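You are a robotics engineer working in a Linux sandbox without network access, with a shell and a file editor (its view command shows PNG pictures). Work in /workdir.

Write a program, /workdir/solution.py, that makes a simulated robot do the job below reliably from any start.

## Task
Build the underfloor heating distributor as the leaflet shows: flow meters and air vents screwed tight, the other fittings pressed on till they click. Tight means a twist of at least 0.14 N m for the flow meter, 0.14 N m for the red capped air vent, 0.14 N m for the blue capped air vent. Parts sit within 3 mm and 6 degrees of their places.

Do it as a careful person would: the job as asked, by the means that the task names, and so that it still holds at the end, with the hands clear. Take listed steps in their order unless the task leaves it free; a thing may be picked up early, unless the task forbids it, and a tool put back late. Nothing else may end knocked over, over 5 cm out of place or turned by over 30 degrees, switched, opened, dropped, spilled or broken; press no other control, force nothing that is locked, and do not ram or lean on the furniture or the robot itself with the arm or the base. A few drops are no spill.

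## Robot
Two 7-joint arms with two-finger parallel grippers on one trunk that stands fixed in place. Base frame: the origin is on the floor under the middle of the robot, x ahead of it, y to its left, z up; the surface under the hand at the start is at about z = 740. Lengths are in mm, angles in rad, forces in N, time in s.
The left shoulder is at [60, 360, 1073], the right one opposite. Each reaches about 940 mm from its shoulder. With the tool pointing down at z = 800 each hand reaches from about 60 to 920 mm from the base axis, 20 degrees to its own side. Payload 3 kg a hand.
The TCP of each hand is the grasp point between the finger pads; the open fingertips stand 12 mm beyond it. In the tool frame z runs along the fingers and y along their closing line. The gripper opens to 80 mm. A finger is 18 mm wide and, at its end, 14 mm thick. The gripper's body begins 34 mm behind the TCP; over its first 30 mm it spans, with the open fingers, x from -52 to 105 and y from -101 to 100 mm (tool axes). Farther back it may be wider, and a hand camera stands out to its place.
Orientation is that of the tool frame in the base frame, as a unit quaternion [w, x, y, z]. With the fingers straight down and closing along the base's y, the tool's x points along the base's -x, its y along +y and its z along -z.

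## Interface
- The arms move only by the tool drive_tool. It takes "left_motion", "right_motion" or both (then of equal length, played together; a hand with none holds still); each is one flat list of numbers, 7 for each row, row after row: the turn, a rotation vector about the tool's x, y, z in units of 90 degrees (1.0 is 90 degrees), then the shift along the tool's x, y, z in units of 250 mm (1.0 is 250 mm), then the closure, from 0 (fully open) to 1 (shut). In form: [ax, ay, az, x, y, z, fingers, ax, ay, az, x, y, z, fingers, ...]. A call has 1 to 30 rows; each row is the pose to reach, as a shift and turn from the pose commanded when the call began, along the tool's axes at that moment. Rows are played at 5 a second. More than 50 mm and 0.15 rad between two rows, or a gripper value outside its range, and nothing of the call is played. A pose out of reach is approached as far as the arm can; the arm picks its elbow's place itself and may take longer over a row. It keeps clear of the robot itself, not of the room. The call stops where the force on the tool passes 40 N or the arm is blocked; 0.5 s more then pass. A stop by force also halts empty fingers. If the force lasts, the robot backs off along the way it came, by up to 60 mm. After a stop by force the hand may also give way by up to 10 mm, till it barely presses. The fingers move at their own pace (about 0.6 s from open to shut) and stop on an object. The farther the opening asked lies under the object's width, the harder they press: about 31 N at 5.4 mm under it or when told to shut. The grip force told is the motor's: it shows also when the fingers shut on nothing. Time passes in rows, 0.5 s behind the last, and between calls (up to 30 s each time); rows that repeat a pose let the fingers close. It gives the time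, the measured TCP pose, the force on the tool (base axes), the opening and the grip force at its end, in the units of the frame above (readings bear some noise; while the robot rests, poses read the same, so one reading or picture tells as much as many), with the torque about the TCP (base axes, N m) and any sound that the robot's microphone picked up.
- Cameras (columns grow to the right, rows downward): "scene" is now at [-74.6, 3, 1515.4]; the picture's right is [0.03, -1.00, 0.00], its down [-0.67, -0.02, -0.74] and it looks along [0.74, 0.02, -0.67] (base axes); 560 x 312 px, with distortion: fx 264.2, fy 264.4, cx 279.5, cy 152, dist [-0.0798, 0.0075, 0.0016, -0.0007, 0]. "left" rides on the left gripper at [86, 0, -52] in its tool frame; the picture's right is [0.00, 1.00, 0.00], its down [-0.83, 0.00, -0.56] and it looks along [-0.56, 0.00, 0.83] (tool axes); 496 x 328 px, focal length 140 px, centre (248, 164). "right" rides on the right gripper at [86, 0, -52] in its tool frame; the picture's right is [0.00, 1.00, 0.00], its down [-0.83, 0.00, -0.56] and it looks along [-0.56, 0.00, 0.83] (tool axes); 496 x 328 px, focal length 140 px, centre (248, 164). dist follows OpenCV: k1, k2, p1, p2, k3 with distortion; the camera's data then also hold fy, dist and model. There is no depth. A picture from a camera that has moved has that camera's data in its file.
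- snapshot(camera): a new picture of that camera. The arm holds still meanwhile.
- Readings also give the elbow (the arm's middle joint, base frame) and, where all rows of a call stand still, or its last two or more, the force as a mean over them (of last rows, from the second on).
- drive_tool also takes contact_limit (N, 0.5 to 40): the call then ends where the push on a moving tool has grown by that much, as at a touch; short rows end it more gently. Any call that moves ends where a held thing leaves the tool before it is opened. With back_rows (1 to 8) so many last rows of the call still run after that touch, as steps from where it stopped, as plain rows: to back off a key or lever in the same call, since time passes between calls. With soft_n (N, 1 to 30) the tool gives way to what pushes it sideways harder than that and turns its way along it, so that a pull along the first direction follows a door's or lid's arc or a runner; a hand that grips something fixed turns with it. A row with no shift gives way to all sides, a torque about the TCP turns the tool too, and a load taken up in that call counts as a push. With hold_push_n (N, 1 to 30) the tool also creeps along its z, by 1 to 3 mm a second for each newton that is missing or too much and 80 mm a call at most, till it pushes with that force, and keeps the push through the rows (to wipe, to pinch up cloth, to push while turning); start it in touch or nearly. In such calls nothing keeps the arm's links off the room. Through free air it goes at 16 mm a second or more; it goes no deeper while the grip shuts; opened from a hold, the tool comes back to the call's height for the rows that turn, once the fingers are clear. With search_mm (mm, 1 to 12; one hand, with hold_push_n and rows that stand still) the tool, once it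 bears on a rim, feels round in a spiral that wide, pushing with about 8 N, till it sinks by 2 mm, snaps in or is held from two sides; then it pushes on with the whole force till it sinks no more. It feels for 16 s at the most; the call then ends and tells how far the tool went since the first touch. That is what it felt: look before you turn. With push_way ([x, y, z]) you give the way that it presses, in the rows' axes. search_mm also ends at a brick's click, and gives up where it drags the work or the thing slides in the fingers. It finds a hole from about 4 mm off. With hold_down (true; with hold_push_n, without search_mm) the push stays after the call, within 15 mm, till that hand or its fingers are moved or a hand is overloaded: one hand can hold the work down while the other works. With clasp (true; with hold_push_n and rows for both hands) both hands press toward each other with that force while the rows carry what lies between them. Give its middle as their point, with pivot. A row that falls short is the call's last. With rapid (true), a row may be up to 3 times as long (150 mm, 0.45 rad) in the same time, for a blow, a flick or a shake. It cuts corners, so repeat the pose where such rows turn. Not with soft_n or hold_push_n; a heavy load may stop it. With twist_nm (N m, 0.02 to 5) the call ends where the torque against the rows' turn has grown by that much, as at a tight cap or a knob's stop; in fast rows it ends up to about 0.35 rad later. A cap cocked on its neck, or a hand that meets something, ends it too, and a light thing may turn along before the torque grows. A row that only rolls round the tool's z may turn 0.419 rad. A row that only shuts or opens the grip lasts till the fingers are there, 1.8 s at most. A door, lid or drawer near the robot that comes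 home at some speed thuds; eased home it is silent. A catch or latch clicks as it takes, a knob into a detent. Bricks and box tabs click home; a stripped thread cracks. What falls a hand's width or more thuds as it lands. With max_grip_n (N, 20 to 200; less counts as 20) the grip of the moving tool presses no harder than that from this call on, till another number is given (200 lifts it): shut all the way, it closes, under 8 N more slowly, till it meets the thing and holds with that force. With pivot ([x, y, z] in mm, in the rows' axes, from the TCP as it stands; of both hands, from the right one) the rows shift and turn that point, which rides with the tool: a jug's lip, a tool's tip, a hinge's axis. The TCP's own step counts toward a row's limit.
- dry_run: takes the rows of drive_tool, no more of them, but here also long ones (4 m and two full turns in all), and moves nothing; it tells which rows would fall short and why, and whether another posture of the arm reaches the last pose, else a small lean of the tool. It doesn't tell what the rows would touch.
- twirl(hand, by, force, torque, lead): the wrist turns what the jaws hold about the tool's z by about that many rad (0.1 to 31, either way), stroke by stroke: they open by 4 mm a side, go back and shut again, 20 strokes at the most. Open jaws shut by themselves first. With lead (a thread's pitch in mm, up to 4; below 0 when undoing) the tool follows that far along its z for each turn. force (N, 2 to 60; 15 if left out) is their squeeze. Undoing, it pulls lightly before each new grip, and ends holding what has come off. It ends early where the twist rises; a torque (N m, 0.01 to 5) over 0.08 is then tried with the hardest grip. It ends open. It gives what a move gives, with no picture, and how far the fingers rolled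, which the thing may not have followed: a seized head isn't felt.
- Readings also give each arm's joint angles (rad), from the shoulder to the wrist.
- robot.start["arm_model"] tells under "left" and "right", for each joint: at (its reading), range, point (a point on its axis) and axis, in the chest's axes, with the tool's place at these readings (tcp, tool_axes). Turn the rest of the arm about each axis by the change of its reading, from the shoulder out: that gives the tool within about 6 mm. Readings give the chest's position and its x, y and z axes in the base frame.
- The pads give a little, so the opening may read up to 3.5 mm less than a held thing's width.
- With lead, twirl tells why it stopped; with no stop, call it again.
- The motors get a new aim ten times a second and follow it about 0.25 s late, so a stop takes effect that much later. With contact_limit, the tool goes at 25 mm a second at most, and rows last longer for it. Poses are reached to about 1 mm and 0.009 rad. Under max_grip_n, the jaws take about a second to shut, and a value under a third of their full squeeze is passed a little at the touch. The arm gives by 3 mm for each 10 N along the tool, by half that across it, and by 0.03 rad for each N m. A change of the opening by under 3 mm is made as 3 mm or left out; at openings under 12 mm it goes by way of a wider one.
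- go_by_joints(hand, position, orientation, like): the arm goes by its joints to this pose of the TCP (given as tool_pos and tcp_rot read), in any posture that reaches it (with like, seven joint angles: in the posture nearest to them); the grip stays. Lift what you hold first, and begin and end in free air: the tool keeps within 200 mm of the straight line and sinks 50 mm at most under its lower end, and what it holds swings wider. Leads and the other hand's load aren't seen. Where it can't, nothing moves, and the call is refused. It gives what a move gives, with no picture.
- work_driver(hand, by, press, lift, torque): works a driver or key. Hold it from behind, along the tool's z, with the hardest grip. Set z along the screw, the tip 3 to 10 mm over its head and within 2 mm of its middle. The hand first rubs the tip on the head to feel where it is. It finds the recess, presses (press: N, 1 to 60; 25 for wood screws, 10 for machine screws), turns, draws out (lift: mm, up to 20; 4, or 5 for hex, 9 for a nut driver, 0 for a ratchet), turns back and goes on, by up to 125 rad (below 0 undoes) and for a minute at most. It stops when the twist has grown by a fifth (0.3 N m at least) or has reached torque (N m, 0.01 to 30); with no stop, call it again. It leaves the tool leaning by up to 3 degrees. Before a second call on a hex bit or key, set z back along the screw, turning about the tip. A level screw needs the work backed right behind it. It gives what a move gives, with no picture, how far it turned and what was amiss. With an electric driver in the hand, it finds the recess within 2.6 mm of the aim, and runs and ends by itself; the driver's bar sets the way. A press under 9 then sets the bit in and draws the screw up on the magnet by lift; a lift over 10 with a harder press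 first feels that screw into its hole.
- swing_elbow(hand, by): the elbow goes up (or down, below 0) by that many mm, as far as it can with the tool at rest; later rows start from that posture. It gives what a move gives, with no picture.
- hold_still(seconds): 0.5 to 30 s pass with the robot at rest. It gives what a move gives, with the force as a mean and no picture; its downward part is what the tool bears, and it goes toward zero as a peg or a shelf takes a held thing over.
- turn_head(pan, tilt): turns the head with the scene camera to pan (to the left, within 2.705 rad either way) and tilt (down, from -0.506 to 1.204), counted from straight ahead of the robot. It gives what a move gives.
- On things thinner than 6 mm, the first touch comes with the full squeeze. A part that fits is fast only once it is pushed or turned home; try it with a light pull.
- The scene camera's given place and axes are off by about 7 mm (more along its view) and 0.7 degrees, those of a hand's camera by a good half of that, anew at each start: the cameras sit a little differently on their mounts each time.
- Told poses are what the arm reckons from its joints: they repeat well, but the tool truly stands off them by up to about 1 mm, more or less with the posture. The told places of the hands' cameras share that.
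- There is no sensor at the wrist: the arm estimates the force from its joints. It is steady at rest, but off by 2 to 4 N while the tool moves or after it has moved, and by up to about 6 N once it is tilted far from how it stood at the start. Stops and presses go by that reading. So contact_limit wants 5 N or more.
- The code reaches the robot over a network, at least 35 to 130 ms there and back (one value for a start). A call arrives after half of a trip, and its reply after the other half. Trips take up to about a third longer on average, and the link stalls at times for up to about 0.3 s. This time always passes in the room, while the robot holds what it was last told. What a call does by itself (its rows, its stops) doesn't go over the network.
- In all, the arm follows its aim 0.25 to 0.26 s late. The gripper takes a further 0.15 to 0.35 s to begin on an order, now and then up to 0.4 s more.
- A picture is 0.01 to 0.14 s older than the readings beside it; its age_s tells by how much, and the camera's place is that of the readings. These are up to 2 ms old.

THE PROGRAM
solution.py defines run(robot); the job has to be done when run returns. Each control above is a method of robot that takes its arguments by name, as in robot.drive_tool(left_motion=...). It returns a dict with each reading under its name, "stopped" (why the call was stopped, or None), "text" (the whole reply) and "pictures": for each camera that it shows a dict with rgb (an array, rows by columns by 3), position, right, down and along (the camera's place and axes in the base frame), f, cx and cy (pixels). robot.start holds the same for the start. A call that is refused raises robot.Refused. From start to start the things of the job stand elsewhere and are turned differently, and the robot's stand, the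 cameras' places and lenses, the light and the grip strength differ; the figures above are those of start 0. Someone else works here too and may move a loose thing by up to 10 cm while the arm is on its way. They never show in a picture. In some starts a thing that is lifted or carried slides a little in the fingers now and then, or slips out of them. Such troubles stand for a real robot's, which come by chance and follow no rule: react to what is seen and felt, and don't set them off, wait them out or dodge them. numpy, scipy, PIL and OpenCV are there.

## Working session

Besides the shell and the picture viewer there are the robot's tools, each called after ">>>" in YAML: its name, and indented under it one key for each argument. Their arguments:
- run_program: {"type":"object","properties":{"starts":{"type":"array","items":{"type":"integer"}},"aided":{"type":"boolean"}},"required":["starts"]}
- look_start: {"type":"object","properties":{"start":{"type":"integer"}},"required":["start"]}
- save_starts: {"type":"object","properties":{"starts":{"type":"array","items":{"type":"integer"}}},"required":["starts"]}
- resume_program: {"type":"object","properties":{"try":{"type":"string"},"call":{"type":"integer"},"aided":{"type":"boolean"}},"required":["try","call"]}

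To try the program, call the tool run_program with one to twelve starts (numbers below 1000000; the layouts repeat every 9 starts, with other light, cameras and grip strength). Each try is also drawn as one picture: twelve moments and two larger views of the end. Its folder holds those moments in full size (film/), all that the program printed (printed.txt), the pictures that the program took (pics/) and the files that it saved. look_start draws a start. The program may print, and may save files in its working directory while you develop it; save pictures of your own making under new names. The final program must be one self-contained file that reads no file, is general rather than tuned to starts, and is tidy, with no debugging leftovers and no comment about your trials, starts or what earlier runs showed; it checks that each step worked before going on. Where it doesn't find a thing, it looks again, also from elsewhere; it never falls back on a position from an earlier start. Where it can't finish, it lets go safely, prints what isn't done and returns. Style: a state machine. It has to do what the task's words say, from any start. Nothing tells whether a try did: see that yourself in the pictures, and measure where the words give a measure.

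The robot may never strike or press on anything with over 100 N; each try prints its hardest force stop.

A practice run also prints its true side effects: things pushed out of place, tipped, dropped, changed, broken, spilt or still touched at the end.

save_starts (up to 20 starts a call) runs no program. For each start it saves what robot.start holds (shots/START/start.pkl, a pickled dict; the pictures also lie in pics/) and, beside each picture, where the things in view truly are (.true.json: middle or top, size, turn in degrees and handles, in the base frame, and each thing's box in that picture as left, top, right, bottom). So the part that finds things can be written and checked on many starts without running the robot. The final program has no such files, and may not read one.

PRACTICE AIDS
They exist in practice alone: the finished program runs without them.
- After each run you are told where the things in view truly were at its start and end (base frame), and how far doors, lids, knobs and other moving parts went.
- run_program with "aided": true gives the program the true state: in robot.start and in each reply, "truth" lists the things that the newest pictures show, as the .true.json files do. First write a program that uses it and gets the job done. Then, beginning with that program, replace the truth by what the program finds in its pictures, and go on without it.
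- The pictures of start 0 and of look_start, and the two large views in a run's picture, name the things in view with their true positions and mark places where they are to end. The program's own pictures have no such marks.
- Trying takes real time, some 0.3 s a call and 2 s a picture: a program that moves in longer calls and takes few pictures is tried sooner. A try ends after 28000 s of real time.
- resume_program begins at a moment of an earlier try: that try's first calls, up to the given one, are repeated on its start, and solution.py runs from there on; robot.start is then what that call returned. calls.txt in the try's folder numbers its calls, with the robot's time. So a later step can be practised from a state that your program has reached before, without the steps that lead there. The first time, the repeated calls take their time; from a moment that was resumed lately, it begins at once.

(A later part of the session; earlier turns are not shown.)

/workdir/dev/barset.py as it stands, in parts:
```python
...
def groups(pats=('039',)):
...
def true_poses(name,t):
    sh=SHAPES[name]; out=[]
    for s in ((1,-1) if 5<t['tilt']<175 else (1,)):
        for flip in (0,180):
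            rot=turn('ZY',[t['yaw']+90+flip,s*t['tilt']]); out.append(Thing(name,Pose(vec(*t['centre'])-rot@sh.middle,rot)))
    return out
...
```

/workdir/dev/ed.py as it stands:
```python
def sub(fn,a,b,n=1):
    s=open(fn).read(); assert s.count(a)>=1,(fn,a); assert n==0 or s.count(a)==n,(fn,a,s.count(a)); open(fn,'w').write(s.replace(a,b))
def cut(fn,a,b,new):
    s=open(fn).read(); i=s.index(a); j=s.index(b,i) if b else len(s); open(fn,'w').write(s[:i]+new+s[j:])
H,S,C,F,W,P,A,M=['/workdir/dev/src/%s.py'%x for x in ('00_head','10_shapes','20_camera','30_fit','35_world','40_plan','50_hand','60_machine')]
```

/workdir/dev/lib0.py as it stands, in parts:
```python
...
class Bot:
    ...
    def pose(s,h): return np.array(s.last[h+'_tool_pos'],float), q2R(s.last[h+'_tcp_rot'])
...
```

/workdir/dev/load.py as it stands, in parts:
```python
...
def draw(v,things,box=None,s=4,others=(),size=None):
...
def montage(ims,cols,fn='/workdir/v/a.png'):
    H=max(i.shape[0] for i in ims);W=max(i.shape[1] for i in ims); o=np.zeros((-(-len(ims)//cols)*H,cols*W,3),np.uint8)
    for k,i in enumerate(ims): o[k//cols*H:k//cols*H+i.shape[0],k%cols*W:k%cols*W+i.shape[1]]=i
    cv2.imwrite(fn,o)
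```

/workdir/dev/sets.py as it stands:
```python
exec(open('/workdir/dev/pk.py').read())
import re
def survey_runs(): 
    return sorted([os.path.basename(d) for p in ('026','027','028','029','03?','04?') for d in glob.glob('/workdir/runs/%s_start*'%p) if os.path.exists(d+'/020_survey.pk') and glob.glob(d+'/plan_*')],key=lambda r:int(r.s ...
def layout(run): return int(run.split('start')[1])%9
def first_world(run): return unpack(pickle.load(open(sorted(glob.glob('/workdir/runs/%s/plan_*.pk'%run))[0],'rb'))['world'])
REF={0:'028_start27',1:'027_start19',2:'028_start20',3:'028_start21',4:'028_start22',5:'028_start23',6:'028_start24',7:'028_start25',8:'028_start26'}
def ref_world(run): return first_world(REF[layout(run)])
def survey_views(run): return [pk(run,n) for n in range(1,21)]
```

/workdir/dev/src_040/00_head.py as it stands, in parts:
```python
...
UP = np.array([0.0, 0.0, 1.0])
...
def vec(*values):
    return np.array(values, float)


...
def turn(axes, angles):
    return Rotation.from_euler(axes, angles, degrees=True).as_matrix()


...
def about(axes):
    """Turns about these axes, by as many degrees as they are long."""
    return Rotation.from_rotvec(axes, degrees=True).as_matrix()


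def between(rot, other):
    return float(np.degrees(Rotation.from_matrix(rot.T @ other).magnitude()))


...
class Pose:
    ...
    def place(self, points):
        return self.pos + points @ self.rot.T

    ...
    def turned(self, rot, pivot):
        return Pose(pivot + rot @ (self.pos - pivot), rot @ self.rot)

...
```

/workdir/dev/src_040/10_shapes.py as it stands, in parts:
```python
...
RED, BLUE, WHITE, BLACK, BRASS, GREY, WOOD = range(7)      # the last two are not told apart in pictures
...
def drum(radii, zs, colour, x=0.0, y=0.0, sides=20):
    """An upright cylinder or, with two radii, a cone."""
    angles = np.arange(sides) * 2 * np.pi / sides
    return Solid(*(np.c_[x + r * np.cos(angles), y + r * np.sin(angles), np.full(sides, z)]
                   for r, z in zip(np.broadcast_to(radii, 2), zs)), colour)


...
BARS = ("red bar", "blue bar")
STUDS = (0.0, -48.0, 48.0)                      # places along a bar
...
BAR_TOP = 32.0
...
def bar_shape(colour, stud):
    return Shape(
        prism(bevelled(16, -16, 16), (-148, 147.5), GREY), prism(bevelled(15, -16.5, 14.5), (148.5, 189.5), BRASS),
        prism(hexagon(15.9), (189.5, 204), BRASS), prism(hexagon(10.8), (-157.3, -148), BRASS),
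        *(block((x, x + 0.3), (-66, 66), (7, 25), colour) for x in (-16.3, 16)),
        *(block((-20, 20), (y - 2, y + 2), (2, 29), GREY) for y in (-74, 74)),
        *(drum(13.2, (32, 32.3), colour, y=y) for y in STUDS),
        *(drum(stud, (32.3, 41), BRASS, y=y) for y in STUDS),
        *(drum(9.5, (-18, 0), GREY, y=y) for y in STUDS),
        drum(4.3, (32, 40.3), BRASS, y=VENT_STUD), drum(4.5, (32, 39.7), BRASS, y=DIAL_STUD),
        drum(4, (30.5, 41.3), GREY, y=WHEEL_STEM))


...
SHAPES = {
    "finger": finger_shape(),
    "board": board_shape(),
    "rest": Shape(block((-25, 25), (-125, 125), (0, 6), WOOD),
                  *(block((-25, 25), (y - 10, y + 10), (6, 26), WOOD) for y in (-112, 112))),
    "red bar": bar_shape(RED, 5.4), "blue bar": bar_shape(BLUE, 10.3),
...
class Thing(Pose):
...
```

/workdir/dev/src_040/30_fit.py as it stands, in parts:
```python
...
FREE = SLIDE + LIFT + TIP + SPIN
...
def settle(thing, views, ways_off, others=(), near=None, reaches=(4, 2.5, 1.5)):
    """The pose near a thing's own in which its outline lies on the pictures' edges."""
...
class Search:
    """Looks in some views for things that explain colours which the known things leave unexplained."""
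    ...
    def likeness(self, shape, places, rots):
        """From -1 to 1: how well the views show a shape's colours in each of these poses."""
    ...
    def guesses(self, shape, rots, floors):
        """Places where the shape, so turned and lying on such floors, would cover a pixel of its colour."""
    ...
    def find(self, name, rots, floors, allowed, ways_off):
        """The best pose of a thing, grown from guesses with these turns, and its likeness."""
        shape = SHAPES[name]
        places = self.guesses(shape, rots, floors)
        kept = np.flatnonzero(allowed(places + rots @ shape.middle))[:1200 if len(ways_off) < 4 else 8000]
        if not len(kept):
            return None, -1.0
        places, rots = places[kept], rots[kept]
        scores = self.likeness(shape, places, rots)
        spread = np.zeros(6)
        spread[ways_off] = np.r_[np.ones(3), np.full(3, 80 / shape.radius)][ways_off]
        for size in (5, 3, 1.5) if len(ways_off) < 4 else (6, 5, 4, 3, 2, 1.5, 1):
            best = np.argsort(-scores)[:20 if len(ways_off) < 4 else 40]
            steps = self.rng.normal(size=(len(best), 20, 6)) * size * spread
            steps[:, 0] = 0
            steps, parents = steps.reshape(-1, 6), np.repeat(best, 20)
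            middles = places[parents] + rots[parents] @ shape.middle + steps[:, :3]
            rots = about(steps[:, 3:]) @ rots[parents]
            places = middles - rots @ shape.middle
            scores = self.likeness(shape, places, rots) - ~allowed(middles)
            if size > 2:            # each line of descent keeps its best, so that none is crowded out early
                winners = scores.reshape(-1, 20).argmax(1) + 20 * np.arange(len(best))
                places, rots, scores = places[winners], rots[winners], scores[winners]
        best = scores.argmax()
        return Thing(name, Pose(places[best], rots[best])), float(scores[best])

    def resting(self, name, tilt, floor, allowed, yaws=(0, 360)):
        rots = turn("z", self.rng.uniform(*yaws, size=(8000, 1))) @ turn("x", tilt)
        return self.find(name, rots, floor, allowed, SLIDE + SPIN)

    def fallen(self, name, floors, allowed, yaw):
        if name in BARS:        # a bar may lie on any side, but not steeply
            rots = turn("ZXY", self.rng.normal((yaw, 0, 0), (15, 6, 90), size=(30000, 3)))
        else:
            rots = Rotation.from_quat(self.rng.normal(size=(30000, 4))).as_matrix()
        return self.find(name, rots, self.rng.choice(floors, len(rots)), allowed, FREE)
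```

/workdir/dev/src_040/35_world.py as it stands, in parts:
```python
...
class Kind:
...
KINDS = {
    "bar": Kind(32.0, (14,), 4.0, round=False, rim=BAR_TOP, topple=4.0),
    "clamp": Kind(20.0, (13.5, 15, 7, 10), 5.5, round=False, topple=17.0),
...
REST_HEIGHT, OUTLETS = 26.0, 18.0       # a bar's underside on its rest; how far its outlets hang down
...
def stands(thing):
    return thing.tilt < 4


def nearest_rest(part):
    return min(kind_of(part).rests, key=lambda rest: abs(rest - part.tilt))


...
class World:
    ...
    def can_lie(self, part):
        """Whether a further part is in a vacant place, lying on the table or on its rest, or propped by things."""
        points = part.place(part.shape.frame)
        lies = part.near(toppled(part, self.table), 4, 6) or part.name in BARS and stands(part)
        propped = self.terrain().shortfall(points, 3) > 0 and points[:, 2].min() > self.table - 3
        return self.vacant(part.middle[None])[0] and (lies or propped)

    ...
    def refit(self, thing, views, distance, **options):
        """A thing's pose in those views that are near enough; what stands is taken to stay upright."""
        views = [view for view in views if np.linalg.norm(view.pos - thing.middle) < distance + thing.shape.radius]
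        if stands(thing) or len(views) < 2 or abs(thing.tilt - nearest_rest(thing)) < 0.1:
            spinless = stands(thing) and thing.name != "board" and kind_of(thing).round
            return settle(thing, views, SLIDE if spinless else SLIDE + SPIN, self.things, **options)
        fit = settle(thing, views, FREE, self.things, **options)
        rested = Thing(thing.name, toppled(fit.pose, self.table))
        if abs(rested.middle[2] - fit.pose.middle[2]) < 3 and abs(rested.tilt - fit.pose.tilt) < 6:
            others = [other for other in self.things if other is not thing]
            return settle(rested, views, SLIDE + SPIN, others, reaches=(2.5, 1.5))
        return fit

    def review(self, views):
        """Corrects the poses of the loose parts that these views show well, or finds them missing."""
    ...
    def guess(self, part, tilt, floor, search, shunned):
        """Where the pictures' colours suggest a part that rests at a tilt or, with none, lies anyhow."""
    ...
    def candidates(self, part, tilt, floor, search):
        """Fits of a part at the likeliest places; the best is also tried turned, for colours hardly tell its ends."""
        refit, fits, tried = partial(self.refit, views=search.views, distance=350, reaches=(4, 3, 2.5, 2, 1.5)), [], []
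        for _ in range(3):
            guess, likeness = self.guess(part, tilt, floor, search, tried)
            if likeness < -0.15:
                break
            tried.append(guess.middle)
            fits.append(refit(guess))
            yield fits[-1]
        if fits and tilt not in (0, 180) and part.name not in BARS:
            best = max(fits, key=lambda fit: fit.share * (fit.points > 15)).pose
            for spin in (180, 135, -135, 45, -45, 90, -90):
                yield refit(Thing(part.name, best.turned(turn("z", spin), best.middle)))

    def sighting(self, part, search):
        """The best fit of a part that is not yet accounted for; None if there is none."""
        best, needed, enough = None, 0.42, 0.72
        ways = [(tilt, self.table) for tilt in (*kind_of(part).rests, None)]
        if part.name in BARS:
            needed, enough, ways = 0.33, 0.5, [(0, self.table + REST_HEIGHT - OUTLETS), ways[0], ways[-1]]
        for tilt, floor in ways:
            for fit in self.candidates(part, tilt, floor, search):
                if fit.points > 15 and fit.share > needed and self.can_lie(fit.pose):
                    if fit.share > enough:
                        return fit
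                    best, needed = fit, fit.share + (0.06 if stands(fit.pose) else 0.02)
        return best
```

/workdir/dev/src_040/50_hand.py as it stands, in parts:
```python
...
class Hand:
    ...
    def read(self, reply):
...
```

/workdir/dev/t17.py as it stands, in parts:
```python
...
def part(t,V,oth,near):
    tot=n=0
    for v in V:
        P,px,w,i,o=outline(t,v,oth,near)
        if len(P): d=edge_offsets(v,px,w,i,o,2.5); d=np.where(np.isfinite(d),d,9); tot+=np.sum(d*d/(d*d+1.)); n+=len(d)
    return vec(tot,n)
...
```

```bash
cd /workdir/dev; cat load.py; python3 - <<'E'
from ed import *
sub(S,"        *(drum(9.5, (-18, 0), GREY, y=y) for y in STUDS),\n","        *(drum(radius, zs, BRASS, y=y) for y in STUDS for radius, zs in ((11, (-8, 0)), (9.8, (-18, -8)))),\n")
E
time python3 barset.py
```

```text
import glob,pickle,os,sys,time
for _f in sorted(glob.glob('/workdir/dev/src/*.py')): exec(compile(open(_f).read(),_f,'exec'))
np.set_printoptions(precision=2,suppress=True,linewidth=200)
def tool_angles(rot):
    import warnings; warnings.simplefilter('ignore'); return Rotation.from_matrix(rot @ DOWN).as_euler("ZYX", degrees=True) * [1, -1, 1]
SETS=sorted(glob.glob('/workdir/runs/02[02]_start*'),key=lambda d:int(d.split('start')[1]))
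def raw(f):
    r=pickle.load(open(f,'rb')); h=list(r['pictures'])[0]; return r,h
def mounts(d):
    fn=d+'/mounts.pk'
    if not os.path.exists(fn):
        out={}
        for h in SIGN:
            fs=sorted(glob.glob(d+'/*_survey.pkl')) or sorted(glob.glob(d+'/%s*.pkl'%h[0]))
            vs=[View(r['pictures'][h],np.zeros(6)) for r,g in map(raw,fs) if g==h]
            t=time.time(); out[h]=calibrate(vs,740.); print(d[-12:],h,out[h][0],round(out[h][1],2),getattr(calibrate,'info',0),round(time.time()-t,1))
        pickle.dump(out,open(fn,'wb'))
    return pickle.load(open(fn,'rb'))
def load(f):
    r,h=raw(f); m=mounts(os.path.dirname(f))[h]; v=View(r['pictures'][h],m[0]); v.table=m[1]; v.hand=h; v.truth=r.get('truth',[]); v.name=f
    st=r['state']; q=st[h+'_tcp_rot']; v.tp=vec(*st[h+'_tool_pos']); v.tR=Rotation.from_quat([*q[1:],q[0]]).as_matrix(); v.opening=st[h+'_opening']
    if 'dress' in globals(): dress(v)
    return v
def short(n):
    for k,s in (('clamp','clamp'),('flow','flow meter'),('actuator','actuator')):
        if k in n: return s
    for k,s in (('bar','bar'),('vent','vent'),('thermo','thermometer'),('wheel','wheel')):
        if k in n: return n.split()[0]+' '+s
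def true_things(v,z=None):
    out=[]
    for t in v.truth:
        n=short(t['name'])
        if n is None or t['tilt']>3: continue
        R=turn('z',t['yaw']+90); p=vec(*t['centre'][:2],t['foot_top_z'][0])
        if 'bar' in n: p=p+vec(0,0,18)-R@vec(0,22.5,0)
        out.append(Thing(n,Pose(p+(v.table-740)*UP,R)))
    return out
def dress(v):
    v.fingers=[Thing('finger',Pose(v.tp+s*v.opening/2*v.tR[:,1],v.tR@np.diag([s,s,1.]))) for s in (1,-1)]
def draw(v,things,box=None,s=4,others=(),size=None):
    im=np.ascontiguousarray(v.rgb[...,::-1]); im=(255*(im/255.)**.8).astype(np.uint8)
    if box is None:
        c=np.vstack([v.project(t.place(t.shape.corners))[0] for t in things]); box=np.r_[np.maximum(c.min(0)-8,0),np.minimum(c.max(0)+8,[495,327])].astype(int)
    x0,y0,x1,y1=box
    if size: s=size/max(x1-x0,y1-y0,1)
    M=np.float32([[-s,0,s*x1],[0,-s,s*y1]]); out=cv2.warpAffine(im,M,(size,size) if size else (int(s*(x1-x0)),int(s*(y1-y0))),flags=cv2.INTER_CUBIC)
    for t in things:
        P,px,w,i,o=outline(t,v,[u for u in others if u is not t and not (u.name==t.name and apart(u.pos,t.pos)<12)])
        if not len(P): continue
        d=edge_offsets(v,px,w,i,o,2.5)
        for p,n,e in zip(px,w,d):
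            cv2.circle(out,tuple(np.int32(M@np.r_[p,1])),1,(0,255,0) if np.isfinite(e) else (255,0,255),-1)
            if np.isfinite(e): cv2.line(out,tuple(np.int32(M@np.r_[p,1])),tuple(np.int32(M@np.r_[p+e*n,1])),(0,255,255))
    return out
def montage(ims,cols,fn='/workdir/v/a.png'):
    H=max(i.shape[0] for i in ims);W=max(i.shape[1] for i in ims); o=np.zeros((-(-len(ims)//cols)*H,cols*W,3),np.uint8)
    for k,i in enumerate(ims): o[k//cols*H:k//cols*H+i.shape[0],k%cols*W:k%cols*W+i.shape[1]]=i
    cv2.imwrite(fn,o)
start56 35 blue [865.0, -305.0, 760.0] 90 -91.0 | 0.65 n1126 lk0.20 | alt ['0.21 n1122 lk-0.24 d97', '0.38 n1512 lk0.01 d179', '0.22 n1491 lk-0.21 d85']
start56 46 blue [503.0, -115.0, 760.0] 90 -75.0 | 0.80 n1253 lk0.26 | alt ['0.21 n916 lk-0.18 d94', '0.47 n1452 lk0.03 d178', '0.24 n1392 lk-0.23 d80']
start56 53 blue [499.0, -115.0, 770.0] 0 -75.0 | 0.75 n1209 lk-0.02 | alt ['0.15 n1292 lk-0.35 d90', '0.53 n864 lk-0.10 d176', '0.16 n1462 lk-0.38 d90']
start56 69 red  [866.0, 288.0, 760.0] 90 -98.0 | 0.78 n1436 lk0.37 | alt ['0.27 n1395 lk-0.06 d90', '0.44 n1059 lk0.22 d176', '0.26 n1029 lk-0.22 d83']
start56 75 red  [511.0, -83.0, 760.0] 90 -75.0 | 0.80 n1368 lk0.52 | alt ['0.25 n1238 lk-0.05 d91', '0.42 n1146 lk0.37 d176', '0.24 n936 lk-0.09 d89']
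start56 88 red  [501.0, -84.0, 770.0] 0 -75.0 | 0.82 n1150 lk0.25 | alt ['0.19 n1155 lk-0.19 d89', '0.26 n843 lk0.04 d177', '0.24 n1397 lk-0.14 d90']
start57 37 blue [870.0, -196.0, 760.0] 90 -90.0 | 0.61 n1081 lk0.15 | alt ['0.18 n1131 lk-0.27 d92', '0.34 n1511 lk-0.04 d178', '0.19 n1507 lk-0.22 d89']
start58 37 blue [851.0, -291.0, 764.0] 89 -100.0 | 0.64 n1358 lk0.34 | alt ['0.19 n1438 lk-0.19 d94', '0.56 n1086 lk0.29 d175', '0.18 n985 lk-0.21 d96']
start58 54 blue [495.0, -142.0, 760.0] 90 75.0 | 0.75 n1315 lk0.46 | alt ['0.23 n1397 lk-0.17 d81', '0.48 n1553 lk0.43 d175', '0.20 n937 lk-0.19 d91']
start58 69 blue [504.0, -145.0, 770.0] 180 75.0 | 0.74 n935 lk0.18 | alt ['0.15 n1305 lk-0.35 d93', '0.41 n1330 lk0.03 d179', '0.18 n1581 lk-0.34 d94']
start59 31 blue [869.0, -299.0, 760.0] 90 -99.0 | 0.64 n1241 lk0.32 | alt ['0.21 n1206 lk-0.10 d89', '0.53 n1014 lk0.28 d172', '0.23 n921 lk-0.14 d89']
start59 49 blue [512.0, -177.0, 760.0] 90 -105.0 | 0.77 n1476 lk0.51 | alt ['0.21 n1330 lk-0.23 d97', '0.59 n1273 lk0.39 d177', '0.20 n868 lk-0.23 d88']
start59 56 blue [504.0, -174.0, 770.0] 0 -90.0 | 0.74 n1144 lk0.03 | alt ['0.14 n1164 lk-0.33 d86', '0.51 n803 lk0.01 d177', '0.14 n1324 lk-0.33 d95']
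start59 69 red  [850.0, 160.0, 762.0] 96 -70.0 | 0.63 n1068 lk0.29 | alt ['0.19 n865 lk-0.19 d90', '0.32 n1277 lk0.02 d179', '0.24 n1291 lk-0.11 d83']
start60 31 blue [872.0, -299.0, 760.0] 90 -92.0 | 0.56 n1484 lk0.19 | alt ['0.18 n1423 lk-0.27 d85', '0.47 n1178 lk0.18 d169', '0.18 n1074 lk-0.30 d88']
start60 42 blue [861.0, -307.0, 770.0] 0 -78.0 | 0.46 n1492 lk-0.01 | alt ['0.16 n1118 lk-0.25 d90', '0.39 n1116 lk-0.16 d172', '0.16 n1545 lk-0.30 d94']
start60 48 blue [501.0, -175.0, 770.0] 0 -90.0 | 0.44 n1207 lk-0.09 | alt ['0.10 n1204 lk-0.34 d90', '0.36 n854 lk-0.12 d176', '0.12 n1355 lk-0.36 d94']
start60 63 red  [930.0, 257.0, 778.0] 0 -90.0 | 0.73 n1441 lk0.23 | alt ['0.28 n975 lk-0.11 d85', '0.41 n1100 lk0.10 d158', '0.30 n1278 lk-0.04 d87']
start60 75 red  [501.0, 126.0, 770.0] 0 -105.0 | 0.83 n1123 lk0.11 | alt ['0.16 n1155 lk-0.20 d85', '0.31 n834 lk-0.06 d176', '0.18 n1370 lk-0.22 d93']
start61 34 blue [872.0, -293.0, 760.0] 90 -90.0 | 0.56 n1070 lk0.14 | alt ['0.14 n1134 lk-0.28 d92', '0.31 n1501 lk-0.04 d179', '0.15 n1504 lk-0.20 d86']
start62 34 blue [807.0, -165.0, 832.0] 124 -89.0 | 0.10 n730 lk-0.33 | alt ['0.03 n1091 lk-0.34 d90', '0.09 n1072 lk-0.20 d178', '0.04 n980 lk-0.38 d88']
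start63 34 blue [852.0, -289.0, 767.0] 133 -103.0 | 0.70 n1213 lk0.44 | alt ['0.16 n1072 lk-0.06 d86', '0.45 n1273 lk0.35 d165', '0.18 n702 lk-0.12 d90']
start63 44 blue [512.0, -146.0, 760.0] 90 -92.0 | 0.69 n1430 lk0.41 | alt ['0.21 n1254 lk-0.26 d96', '0.51 n1214 lk0.36 d176', '0.16 n865 lk-0.23 d87']
start64 39 blue [810.0, -312.0, 771.0] 180 -84.0 | 0.74 n888 lk0.27 | alt ['0.18 n1252 lk-0.21 d88', '0.41 n1280 lk0.17 d178', '0.14 n1047 lk-0.19 d92']
start64 61 blue [807.0, -311.0, 771.0] 180 -84.0 | 0.79 n911 lk0.23 | alt ['0.14 n1362 lk-0.33 d91', '0.41 n1306 lk0.12 d177', '0.14 n1138 lk-0.29 d88']
real	0m43.324s
user	1m25.306s
sys	0m0.423s
```

```bash
cd /workdir/dev; python3 - <<'E'
from ed import *
sub(W,'"bar": Kind(32.0, (14,), 4.0, round=False, rim=BAR_TOP, topple=4.0),','"bar": Kind(32.0, (14,), 4.0, round=False, rim=BAR_TOP, rests=(0, 90, 180), topple=4.0),')
sub(F,'''        rots = turn("z", self.rng.uniform(*yaws, size=(8000, 1))) @ turn("x", tilt)
''','''        rots = turn("z", self.rng.uniform(*yaws, size=(8000, 1))) @ turn("y" if name in BARS else "x", tilt)
''')
sub(W,'''        if stands(thing) or len(views) < 2 or abs(thing.tilt - nearest_rest(thing)) < 0.1:
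''','''        if stands(thing) or len(views) < 2 or thing.name not in BARS and abs(thing.tilt - nearest_rest(thing)) < 0.1:
''')
sub(W,'''            fits.append(refit(guess))
            yield fits[-1]
''','''            fits.append(refit(guess))
            if part.name in BARS and fits[-1].share > 0.25:     # its studs and its outlets look much alike
                bar = fits[-1].pose
                over = Thing(bar.name, bar.turned(about(180 * bar.rot[:, 1]), bar.place(BAR_TOP / 2 * UP)))
                fits[-1] = max(fits[-1], refit(over), key=lambda fit: fit.share)
            yield fits[-1]
''')
sub(W,'''            needed, enough, ways = 0.33, 0.5, [(0, self.table + REST_HEIGHT - OUTLETS), ways[0], ways[-1]]
''','''            needed, enough = 0.33, 0.52
            ways = [(0, self.table + REST_HEIGHT - OUTLETS), (-90, self.table), *ways]
''')
E
cat > t55.py <<'E'
__name__='x'; exec(open('barset.py').read())
import sys
pats=tuple(sys.argv[1:]) or ('039',)
for run,n,name,t in groups(pats):
    vs=[pk(run,n+k) for k in range(3)]; w=vs[0].world; part=[p for p in w.missing if p.name==name][0]; t0=time.time()
    w.review(vs); f=w.sighting(part,Search(vs,w.things))
    ref=max((settle(p,vs,FREE,w.things,reaches=(4,3,2.5,2,1.5)) for p in true_poses(name,t)),key=lambda f:f.share)
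    print(run[-7:],n,name[:4],t['centre'],t['tilt'],t['yaw'],'ref %.2f |'%ref.share, f and '%.2f off %.1f mm %.1f deg tilt %.1f'%(f.share,np.linalg.norm(f.pose.middle-ref.pose.middle),between(f.pose.rot,ref.pose.rot),f.pose.tilt),'%.0fs'%(time.time()-t0),flush=True)
E
time python3 t55.py
```

```text
start56 35 blue [865.0, -305.0, 760.0] 90 -91.0 ref 0.65 | 0.66 off 0.6 mm 0.6 deg tilt 90.0 2s
start56 46 blue [503.0, -115.0, 760.0] 90 -75.0 ref 0.80 | 0.80 off 0.4 mm 0.7 deg tilt 90.0 2s
start56 53 blue [499.0, -115.0, 770.0] 0 -75.0 ref 0.75 | 0.74 off 0.2 mm 0.5 deg tilt 0.0 2s
start56 69 red  [866.0, 288.0, 760.0] 90 -98.0 ref 0.78 | 0.78 off 0.3 mm 1.9 deg tilt 90.0 3s
start56 75 red  [511.0, -83.0, 760.0] 90 -75.0 ref 0.80 | 0.80 off 0.3 mm 2.0 deg tilt 90.0 3s
start56 88 red  [501.0, -84.0, 770.0] 0 -75.0 ref 0.82 | 0.82 off 0.1 mm 0.5 deg tilt 0.0 4s
start57 37 blue [870.0, -196.0, 760.0] 90 -90.0 ref 0.61 | 0.60 off 1.3 mm 2.2 deg tilt 90.0 3s
start58 37 blue [851.0, -291.0, 764.0] 89 -100.0 ref 0.64 | 0.65 off 0.8 mm 2.4 deg tilt 90.0 3s
start58 54 blue [495.0, -142.0, 760.0] 90 75.0 ref 0.75 | 0.75 off 0.6 mm 0.7 deg tilt 90.0 2s
start58 69 blue [504.0, -145.0, 770.0] 180 75.0 ref 0.74 | 0.73 off 1.0 mm 0.2 deg tilt 180.0 2s
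start59 31 blue [869.0, -299.0, 760.0] 90 -99.0 ref 0.64 | 0.64 off 0.3 mm 1.0 deg tilt 90.0 3s
start59 49 blue [512.0, -177.0, 760.0] 90 -105.0 ref 0.77 | 0.77 off 0.6 mm 2.1 deg tilt 90.0 2s
start59 56 blue [504.0, -174.0, 770.0] 0 -90.0 ref 0.74 | 0.73 off 0.3 mm 0.3 deg tilt 0.0 2s
start59 69 red  [850.0, 160.0, 762.0] 96 -70.0 ref 0.63 | 0.63 off 0.1 mm 0.1 deg tilt 96.9 3s
start60 31 blue [872.0, -299.0, 760.0] 90 -92.0 ref 0.56 | 0.58 off 1.9 mm 0.9 deg tilt 90.0 2s
start60 42 blue [861.0, -307.0, 770.0] 0 -78.0 ref 0.46 | None 4s
start60 48 blue [501.0, -175.0, 770.0] 0 -90.0 ref 0.44 | 0.45 off 0.2 mm 0.3 deg tilt 0.0 6s
start60 63 red  [930.0, 257.0, 778.0] 0 -90.0 ref 0.73 | 0.71 off 0.4 mm 0.5 deg tilt 0.0 1s
start60 75 red  [501.0, 126.0, 770.0] 0 -105.0 ref 0.83 | 0.50 off 500.7 mm 5.5 deg tilt 0.0 4s
start61 34 blue [872.0, -293.0, 760.0] 90 -90.0 ref 0.56 | 0.57 off 1.9 mm 2.5 deg tilt 90.0 3s
start62 34 blue [807.0, -165.0, 832.0] 124 -89.0 ref 0.10 | 0.48 off 373.2 mm 173.2 deg tilt 90.0 6s
start63 34 blue [852.0, -289.0, 767.0] 133 -103.0 ref 0.70 | 0.64 off 0.7 mm 3.8 deg tilt 126.6 3s
start63 44 blue [512.0, -146.0, 760.0] 90 -92.0 ref 0.69 | 0.70 off 0.3 mm 1.5 deg tilt 90.0 2s
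start64 39 blue [810.0, -312.0, 771.0] 180 -84.0 ref 0.74 | 0.73 off 0.2 mm 1.1 deg tilt 180.0 3s
start64 61 blue [807.0, -311.0, 771.0] 180 -84.0 ref 0.79 | 0.75 off 0.4 mm 1.2 deg tilt 180.0 2s
real	1m13.509s
user	2m16.110s
sys	0m2.231s
```

```bash
cd /workdir/dev; cat > t56.py <<'E'
__name__='x'; exec(open('barset.py').read())
ims=[]
for run,n,name in (('039_start60',42,'blue bar'),('039_start60',75,'red bar'),('039_start62',34,'blue bar')):
    vs=[pk(run,n+k) for k in range(3)]; w=vs[0].world; part=[p for p in w.missing if p.name==name][0]
    print(run,n,'last',T_(part),'| missing',[p.name for p in w.missing],'| bars',[T_(p) for p in w.things if p.name in BARS],[T_(r) for r in w.rests])
    f=w.sighting(part,Search(vs,w.things)); print(f and (T_(f.pose),f.points,f.share))
    for v in vs: ims.append(draw(v,[f.pose] if f else [],np.int32([0,0,495,300]),s=1.25))
montage(ims,3)
E
python3 t56.py
```

```text
039_start60 42 last blue bar [ 855.5 -313.3  891.1] tilt 82.9 yaw -16.7 | missing ['blue bar'] | bars ['red bar [930.2 233.6 765.8] tilt 0.0 yaw -0.2'] ['rest [ 930.  -290.9  739.8] tilt 0.0 yaw -0.1', 'rest [930.2 233.6 739.8] tilt 0.0 yaw -0.2']
None
039_start60 75 last red bar [497.5 102.1 757.8] tilt 0.0 yaw -15.1 | missing ['red bar'] | bars ['blue bar [710.  -25.2 779.8] tilt 0.0 yaw -0.0'] ['rest [ 930.  -290.9  739.8] tilt 0.0 yaw -0.1', 'rest [930.2 233.6 739.8] tilt 0.0 yaw -0.2']
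('red bar [ 538.7 -396.6  749.1] tilt 0.0 yaw -9.1', 34, np.float64(0.5))
039_start62 34 last blue bar [ 933.  -290.2  772.8] tilt 29.9 yaw 1.3 | missing ['blue bar'] | bars ['red bar [929.9 235.5 765.9] tilt 0.0 yaw 0.2'] ['rest [ 928.7 -290.3  739.9] tilt 0.0 yaw -0.1', 'rest [929.8 235.3 739.9] tilt 0.0 yaw -0.2']
('blue bar [933.2 154.5 759.9] tilt 90.0 yaw 11.3', 50, np.float64(0.48))
```

View /workdir/v/a.png

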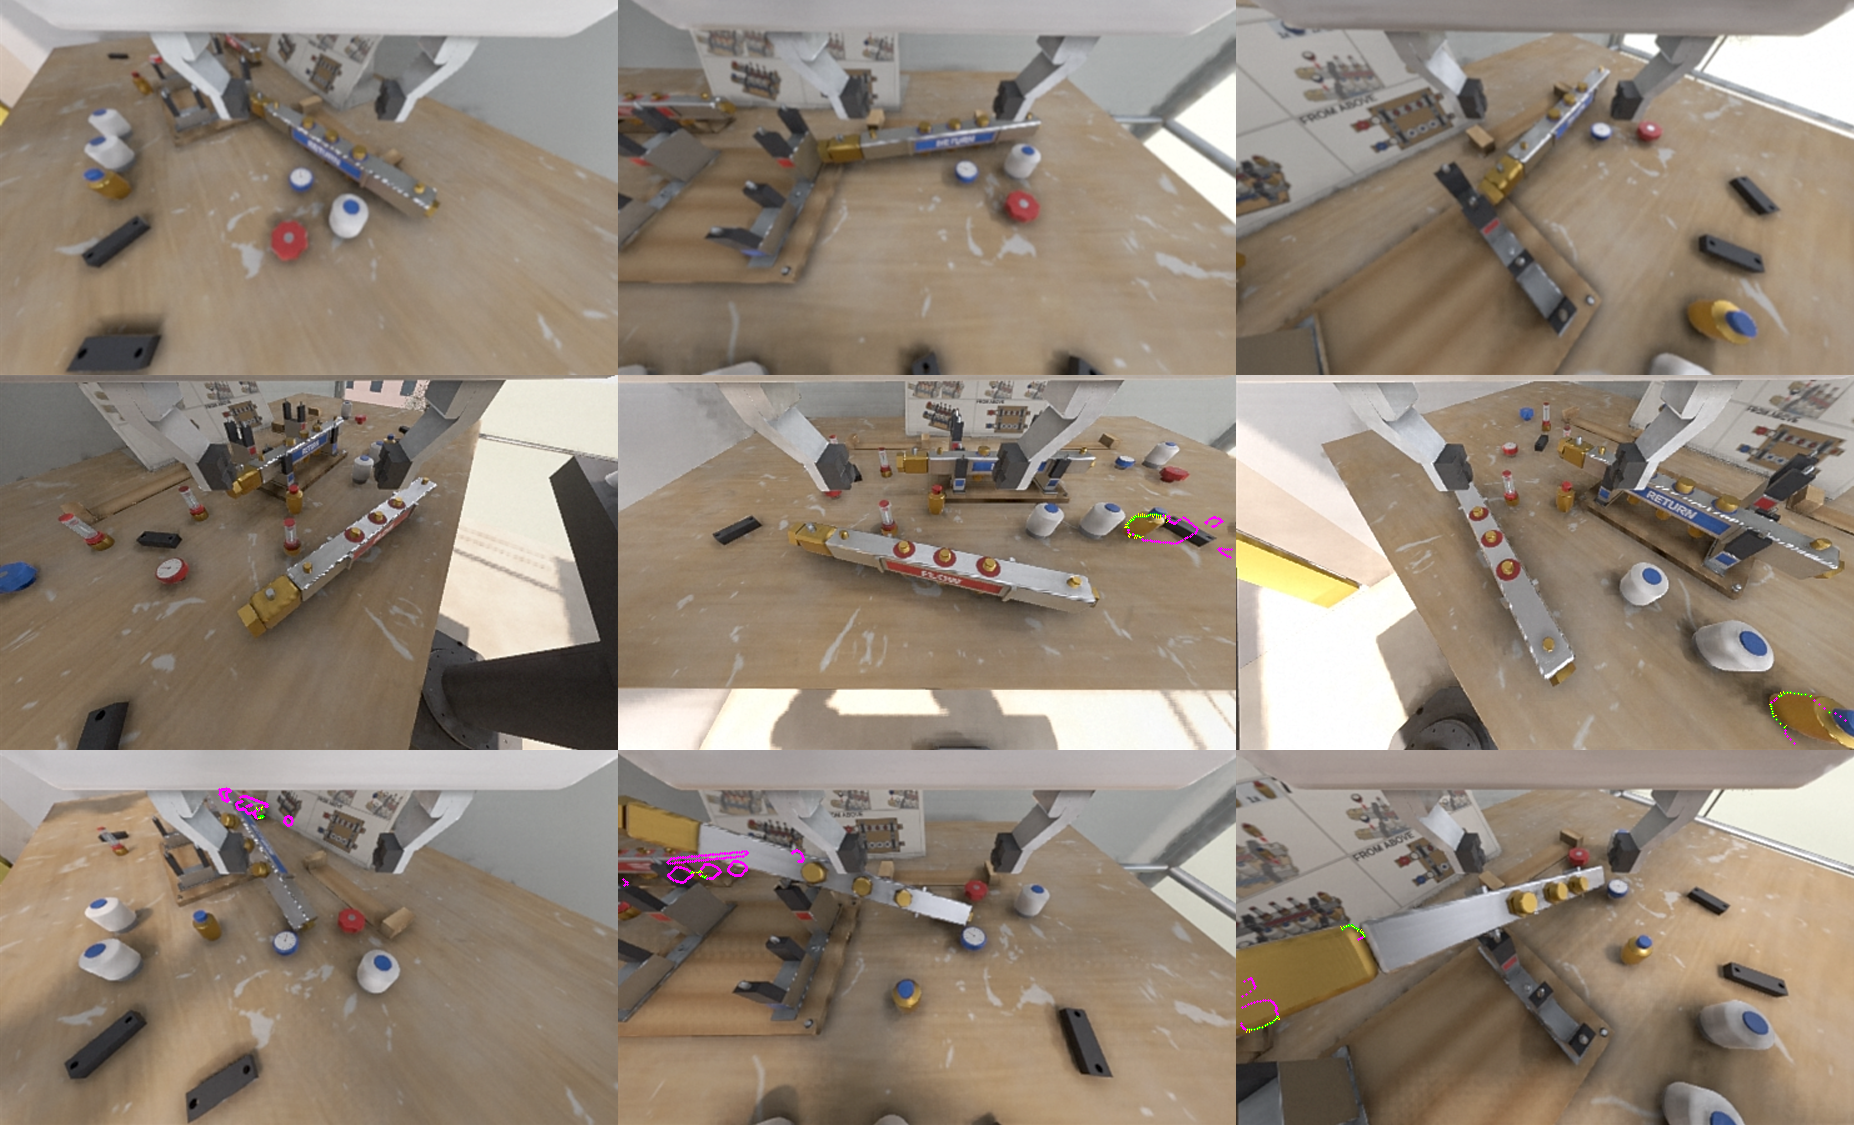

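```bash
cd /workdir/dev; python3 - <<'E'
from ed import *
sub(F,'''        shape = SHAPES[name]
        places = self.guesses(shape, rots, floors)
        kept = np.flatnonzero(allowed(places + rots @ shape.middle))[:1200 if len(ways_off) < 4 else 8000]
''','''        shape, hard = SHAPES[name], ways_off is FREE or name in BARS
        places = self.guesses(shape, rots, floors)
        kept = np.flatnonzero(allowed(places + rots @ shape.middle))[:8000 if hard else 1200]
''')
sub(F,'''        for size in (5, 3, 1.5) if len(ways_off) < 4 else (6, 5, 4, 3, 2, 1.5, 1):
            best = np.argsort(-scores)[:20 if len(ways_off) < 4 else 40]
''','''        for size in (10, 8, 6) * (name in BARS) + ((6, 5, 4, 3, 2, 1.5, 1) if hard else (5, 3, 1.5)):
            best = np.argsort(-scores)[:40 if hard else 20]
''')
sub(F,'(15, 6, 90)','(15, 10, 90)')
sub(W,'''        best, needed, enough = None, 0.42, 0.72
''','''        best, points, needed, enough = None, 15, 0.42, 0.72
''')
sub(W,'''            needed, enough = 0.33, 0.52
''','''            points, needed, enough = 200, 0.33, 0.52
''')
sub(W,"if fit.points > 15 and fit.share > needed and self.can_lie","if fit.points > points and fit.share > needed and self.can_lie")
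E
time python3 t55.py
```

```text
start56 35 blue [865.0, -305.0, 760.0] 90 -91.0 ref 0.65 | 0.66 off 0.6 mm 0.6 deg tilt 90.0 4s
start56 46 blue [503.0, -115.0, 760.0] 90 -75.0 ref 0.80 | 0.81 off 0.4 mm 0.7 deg tilt 90.0 4s
start56 53 blue [499.0, -115.0, 770.0] 0 -75.0 ref 0.75 | 0.75 off 0.2 mm 0.5 deg tilt 0.0 4s
start56 69 red  [866.0, 288.0, 760.0] 90 -98.0 ref 0.78 | 0.78 off 0.3 mm 1.9 deg tilt 90.0 5s
start56 75 red  [511.0, -83.0, 760.0] 90 -75.0 ref 0.80 | 0.80 off 0.3 mm 2.0 deg tilt 90.0 5s
start56 88 red  [501.0, -84.0, 770.0] 0 -75.0 ref 0.82 | 0.81 off 0.2 mm 0.5 deg tilt 0.0 6s
start57 37 blue [870.0, -196.0, 760.0] 90 -90.0 ref 0.61 | 0.60 off 1.3 mm 2.2 deg tilt 90.0 6s
start58 37 blue [851.0, -291.0, 764.0] 89 -100.0 ref 0.64 | 0.65 off 0.8 mm 2.4 deg tilt 90.0 4s
start58 54 blue [495.0, -142.0, 760.0] 90 75.0 ref 0.75 | 0.75 off 0.5 mm 0.7 deg tilt 90.0 4s
start58 69 blue [504.0, -145.0, 770.0] 180 75.0 ref 0.74 | 0.73 off 1.0 mm 0.2 deg tilt 180.0 8s
start59 31 blue [869.0, -299.0, 760.0] 90 -99.0 ref 0.64 | 0.65 off 0.3 mm 1.0 deg tilt 90.0 4s
start59 49 blue [512.0, -177.0, 760.0] 90 -105.0 ref 0.77 | 0.77 off 0.5 mm 2.1 deg tilt 90.0 4s
start59 56 blue [504.0, -174.0, 770.0] 0 -90.0 ref 0.74 | 0.73 off 0.3 mm 0.3 deg tilt 0.0 4s
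start59 69 red  [850.0, 160.0, 762.0] 96 -70.0 ref 0.63 | 0.63 off 0.1 mm 0.1 deg tilt 97.0 5s
start60 31 blue [872.0, -299.0, 760.0] 90 -92.0 ref 0.56 | 0.57 off 1.9 mm 0.9 deg tilt 90.0 4s
start60 42 blue [861.0, -307.0, 770.0] 0 -78.0 ref 0.46 | None 10s
start60 48 blue [501.0, -175.0, 770.0] 0 -90.0 ref 0.44 | 0.45 off 0.2 mm 0.3 deg tilt 0.0 10s
start60 63 red  [930.0, 257.0, 778.0] 0 -90.0 ref 0.73 | 0.71 off 0.4 mm 0.5 deg tilt 0.0 2s
start60 75 red  [501.0, 126.0, 770.0] 0 -105.0 ref 0.83 | 0.81 off 0.5 mm 1.0 deg tilt 0.0 5s
start61 34 blue [872.0, -293.0, 760.0] 90 -90.0 ref 0.56 | 0.57 off 1.9 mm 2.5 deg tilt 90.0 7s
start62 34 blue [807.0, -165.0, 832.0] 124 -89.0 ref 0.10 | None 11s
start63 34 blue [852.0, -289.0, 767.0] 133 -103.0 ref 0.70 | 0.64 off 0.7 mm 3.7 deg tilt 126.7 4s
start63 44 blue [512.0, -146.0, 760.0] 90 -92.0 ref 0.69 | 0.70 off 0.3 mm 1.5 deg tilt 90.0 4s
start64 39 blue [810.0, -312.0, 771.0] 180 -84.0 ref 0.74 | 0.73 off 0.2 mm 1.1 deg tilt 180.0 5s
start64 61 blue [807.0, -311.0, 771.0] 180 -84.0 ref 0.79 | 0.76 off 0.4 mm 1.2 deg tilt 180.0 5s
real	2m14.987s
user	3m17.561s
sys	0m4.282s
```

```bash
cd /workdir/dev; cat > t56.py <<'E'
__name__='x'; exec(open('barset.py').read())
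G=groups(); ims=[]
for run,n,name in (('039_start60',42,'blue bar'),('039_start62',34,'blue bar')):
    t=[g for g in G if g[:2]==(run,n)][0][3]
    vs=[pk(run,n+k) for k in range(3)]; w=vs[0].world; part=[p for p in w.missing if p.name==name][0]
    S=Search(vs,w.things); lk=lambda p:float(S.likeness(p.shape,p.pos[None],p.rot[None])[0])
    if '62' in run:
        fs=[]
        for pitch in (12,18,24,30):
            for roll in (-140,-125,-110,110,125,140):
                rot=turn('ZXY',[1,pitch,roll]); p=Thing(name,Pose(vec(*t['centre'])-rot@SHAPES[name].middle,rot)); fs.append(settle(p,vs,FREE,w.things,reaches=(10,7,4,3,2.5,2,1.5)))
        ref=max(fs,key=lambda f:f.share)
    else: ref=max((settle(p,vs,FREE,w.things,reaches=(4,3,2.5,2,1.5)) for p in true_poses(name,t)),key=lambda f:f.share)
    print(T_(ref.pose),Rotation.from_matrix(ref.pose.rot).as_euler('ZXY',degrees=True),ref.share,ref.points,'lk',lk(ref.pose),'can',w.can_lie(ref.pose))
    for tilt in (0,None):
        tried=[]
        for k in range(3):
            g,l=w.guess(part,tilt,w.table,S,tried); tried.append(g.middle); f=w.refit(g,vs,350,reaches=(4,3,2.5,2,1.5)); print('  ',tilt,T_(g),'%.2f'%l,'fit %.2f'%f.share,f.points)
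    for v in vs[1:2]:
        ims.append(draw(v,[ref.pose],np.int32([0,60,495,300]),s=1.9))
        c=v.colours; im=np.uint8(255*np.dstack([c[BLUE]+c[WHITE]*.5,c[BRASS]+c[WHITE]*.5,np.maximum(c[RED],c[BRASS])+c[WHITE]*.5]).clip(0,1))[::-1,::-1][28:268]; ims.append(cv2.resize(im,None,fx=1.9,fy=1.9))
montage(ims,2)
E
python3 t56.py
```

```text
blue bar [ 866.4 -330.2  757.4] tilt 2.3 yaw 12.4 [12.33  0.59  2.27] 0.45911528150134046 1492 lk -0.01379358023405075 can True
   0 blue bar [390.3 120.4 757.8] tilt 0.0 yaw 13.8 0.01 fit 0.00 0
   0 blue bar [377.1 -75.9 757.8] tilt 0.0 yaw -7.8 0.01 fit 0.00 0
   0 blue bar [414.9 -75.4 757.8] tilt 0.0 yaw 4.1 0.01 fit 0.00 0
   None blue bar [745.7  17.  881.4] tilt 148.8 yaw -174.9 0.07 fit 0.15 105
   None blue bar [ 474.6 -291.5  833.1] tilt 61.3 yaw -6.2 0.04 fit 0.89 9
   None blue bar [ 571.2 -145.3  746.3] tilt 31.1 yaw 5.3 0.06 fit 0.08 408
blue bar [ 798.4 -189.9  827.1] tilt 126.1 yaw 155.5 [  0.55  22.83 129.71] 0.6725925925925926 675 lk 0.2285267859697342 can True
   0 blue bar [944.8 166.7 757.9] tilt 0.0 yaw -4.5 0.02 fit 0.02 64
   0 blue bar [385.7 -42.7 757.9] tilt 0.0 yaw -2.9 0.01 fit 0.00 0
   0 blue bar [993.7 238.1 757.9] tilt 0.0 yaw -25.7 0.01 fit 0.00 0
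   None blue bar [825.8  27.1 885. ] tilt 48.0 yaw -17.6 0.31 fit 0.11 142
   None blue bar [877.  101.9 868.9] tilt 96.4 yaw 90.1 0.20 fit 0.36 70
   None blue bar [792.   24.1 884.9] tilt 29.6 yaw 9.4 0.16 fit 0.26 112
```

View /workdir/v/a.png

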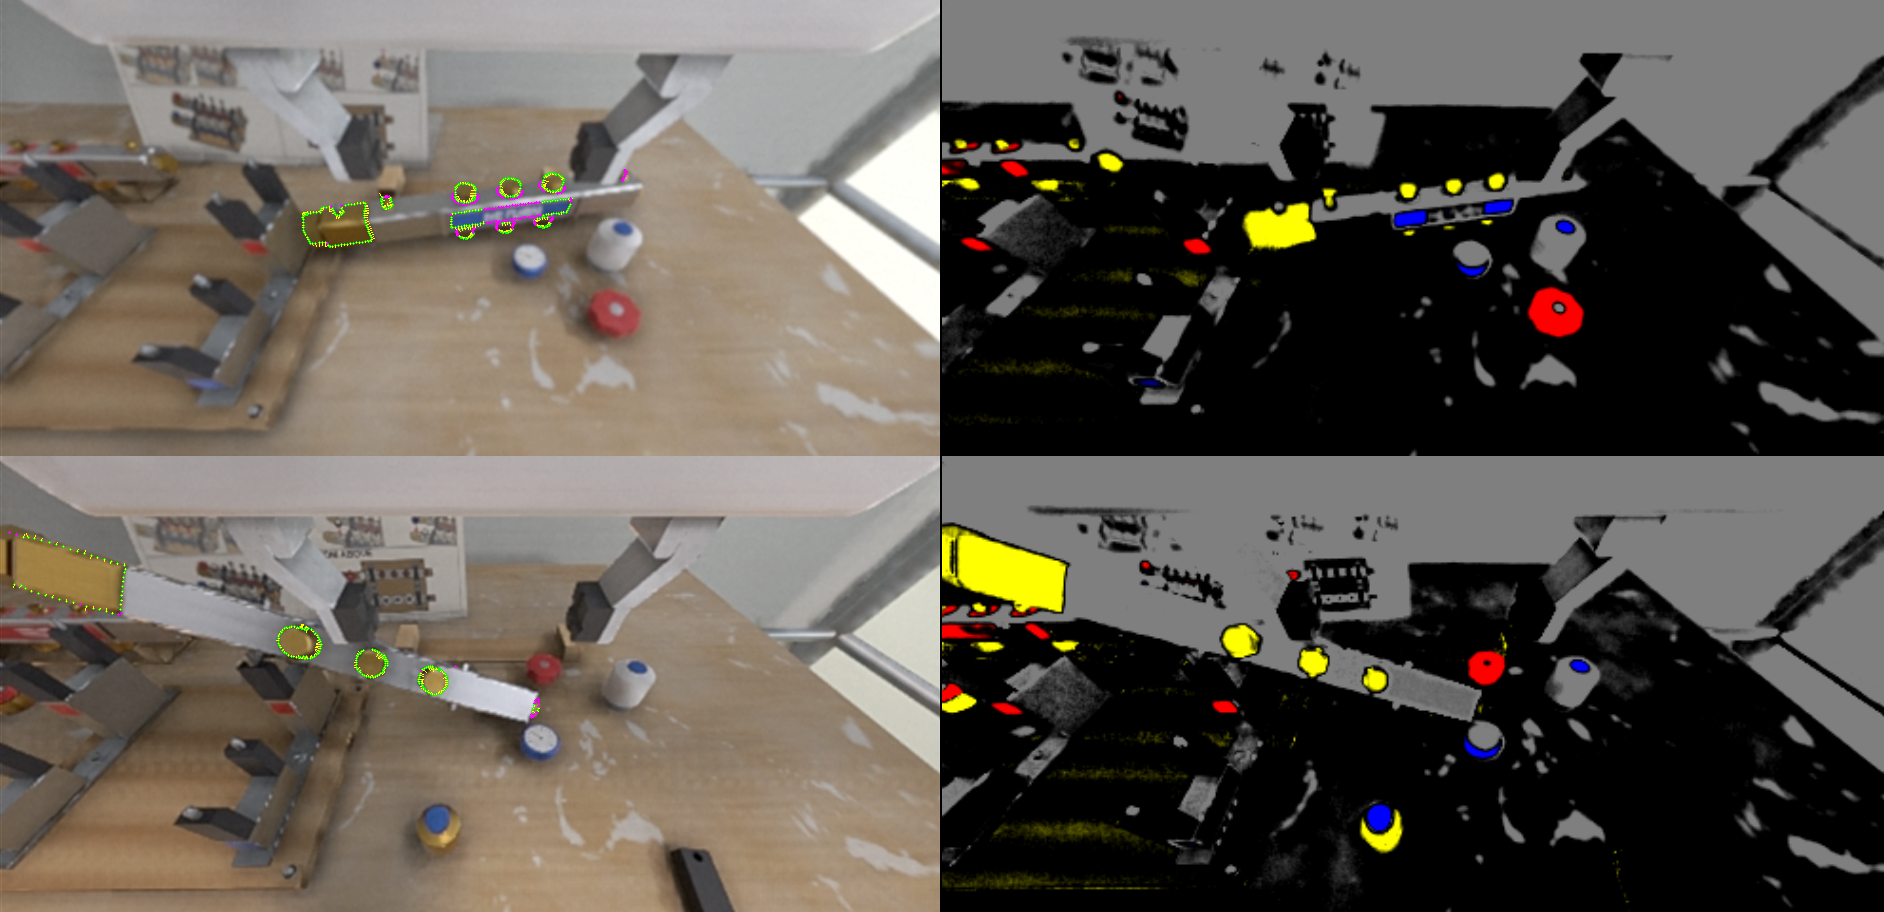

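```bash
cd /workdir/runs; for f in 02[6-9]_start*/log.txt 03[0-8]_start*/log.txt; do awk -v f=${f%/*} '/MOVE/{m=$5" "$6" "$7} /held thing left the tool/{match($0,/stopped in row [0-9]+/); print f, m, $3, "rows", $6, substr($0,RSTART+15,RLENGTH-15)}' $f; done | sort -k9 -n | awk '{print}' | column -c 200 | head -60
```

```text
bash: column: command not found
```

```bash
cd /workdir/runs; python3 - <<'E'
import glob,re
out=[]
for f in sorted(glob.glob('0[23][0-9]_start*/log.txt')):
    if f[:3] in ('039',): continue
    m=''
    for l in open(f):
        if 'MOVE' in l: m=re.search(r'MOVE \w+ ([a-z ]+)\[',l)[1]
        if 'held thing left' in l and ' CARRY ' in l:
            r=re.search(r'drive \w (\d+).*stopped in row (\d+)',l); out.append((int(r[2]),int(r[1]),m,f[:12]))
print(len(out),sorted(o[0] for o in out)); print([o for o in out if 'bar' in o[2]])
print(len(glob.glob('0[23][0-8]_start*/log.txt')))
E
```

```text
33 [4, 4, 4, 4, 4, 4, 5, 5, 5, 5, 5, 6, 6, 6, 6, 6, 7, 7, 7, 7, 7, 7, 7, 7, 8, 8, 8, 10, 10, 12, 12, 14, 19]
[(5, 17, 'red bar ', '028_start24/'), (12, 16, 'red bar ', '030_start29/'), (19, 19, 'blue bar ', '030_start32/'), (7, 19, 'blue bar ', '033_start44/'), (7, 21, 'blue bar ', '038_start51/'), (5, 19, 'red bar ', '038_start54/')]
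61
```

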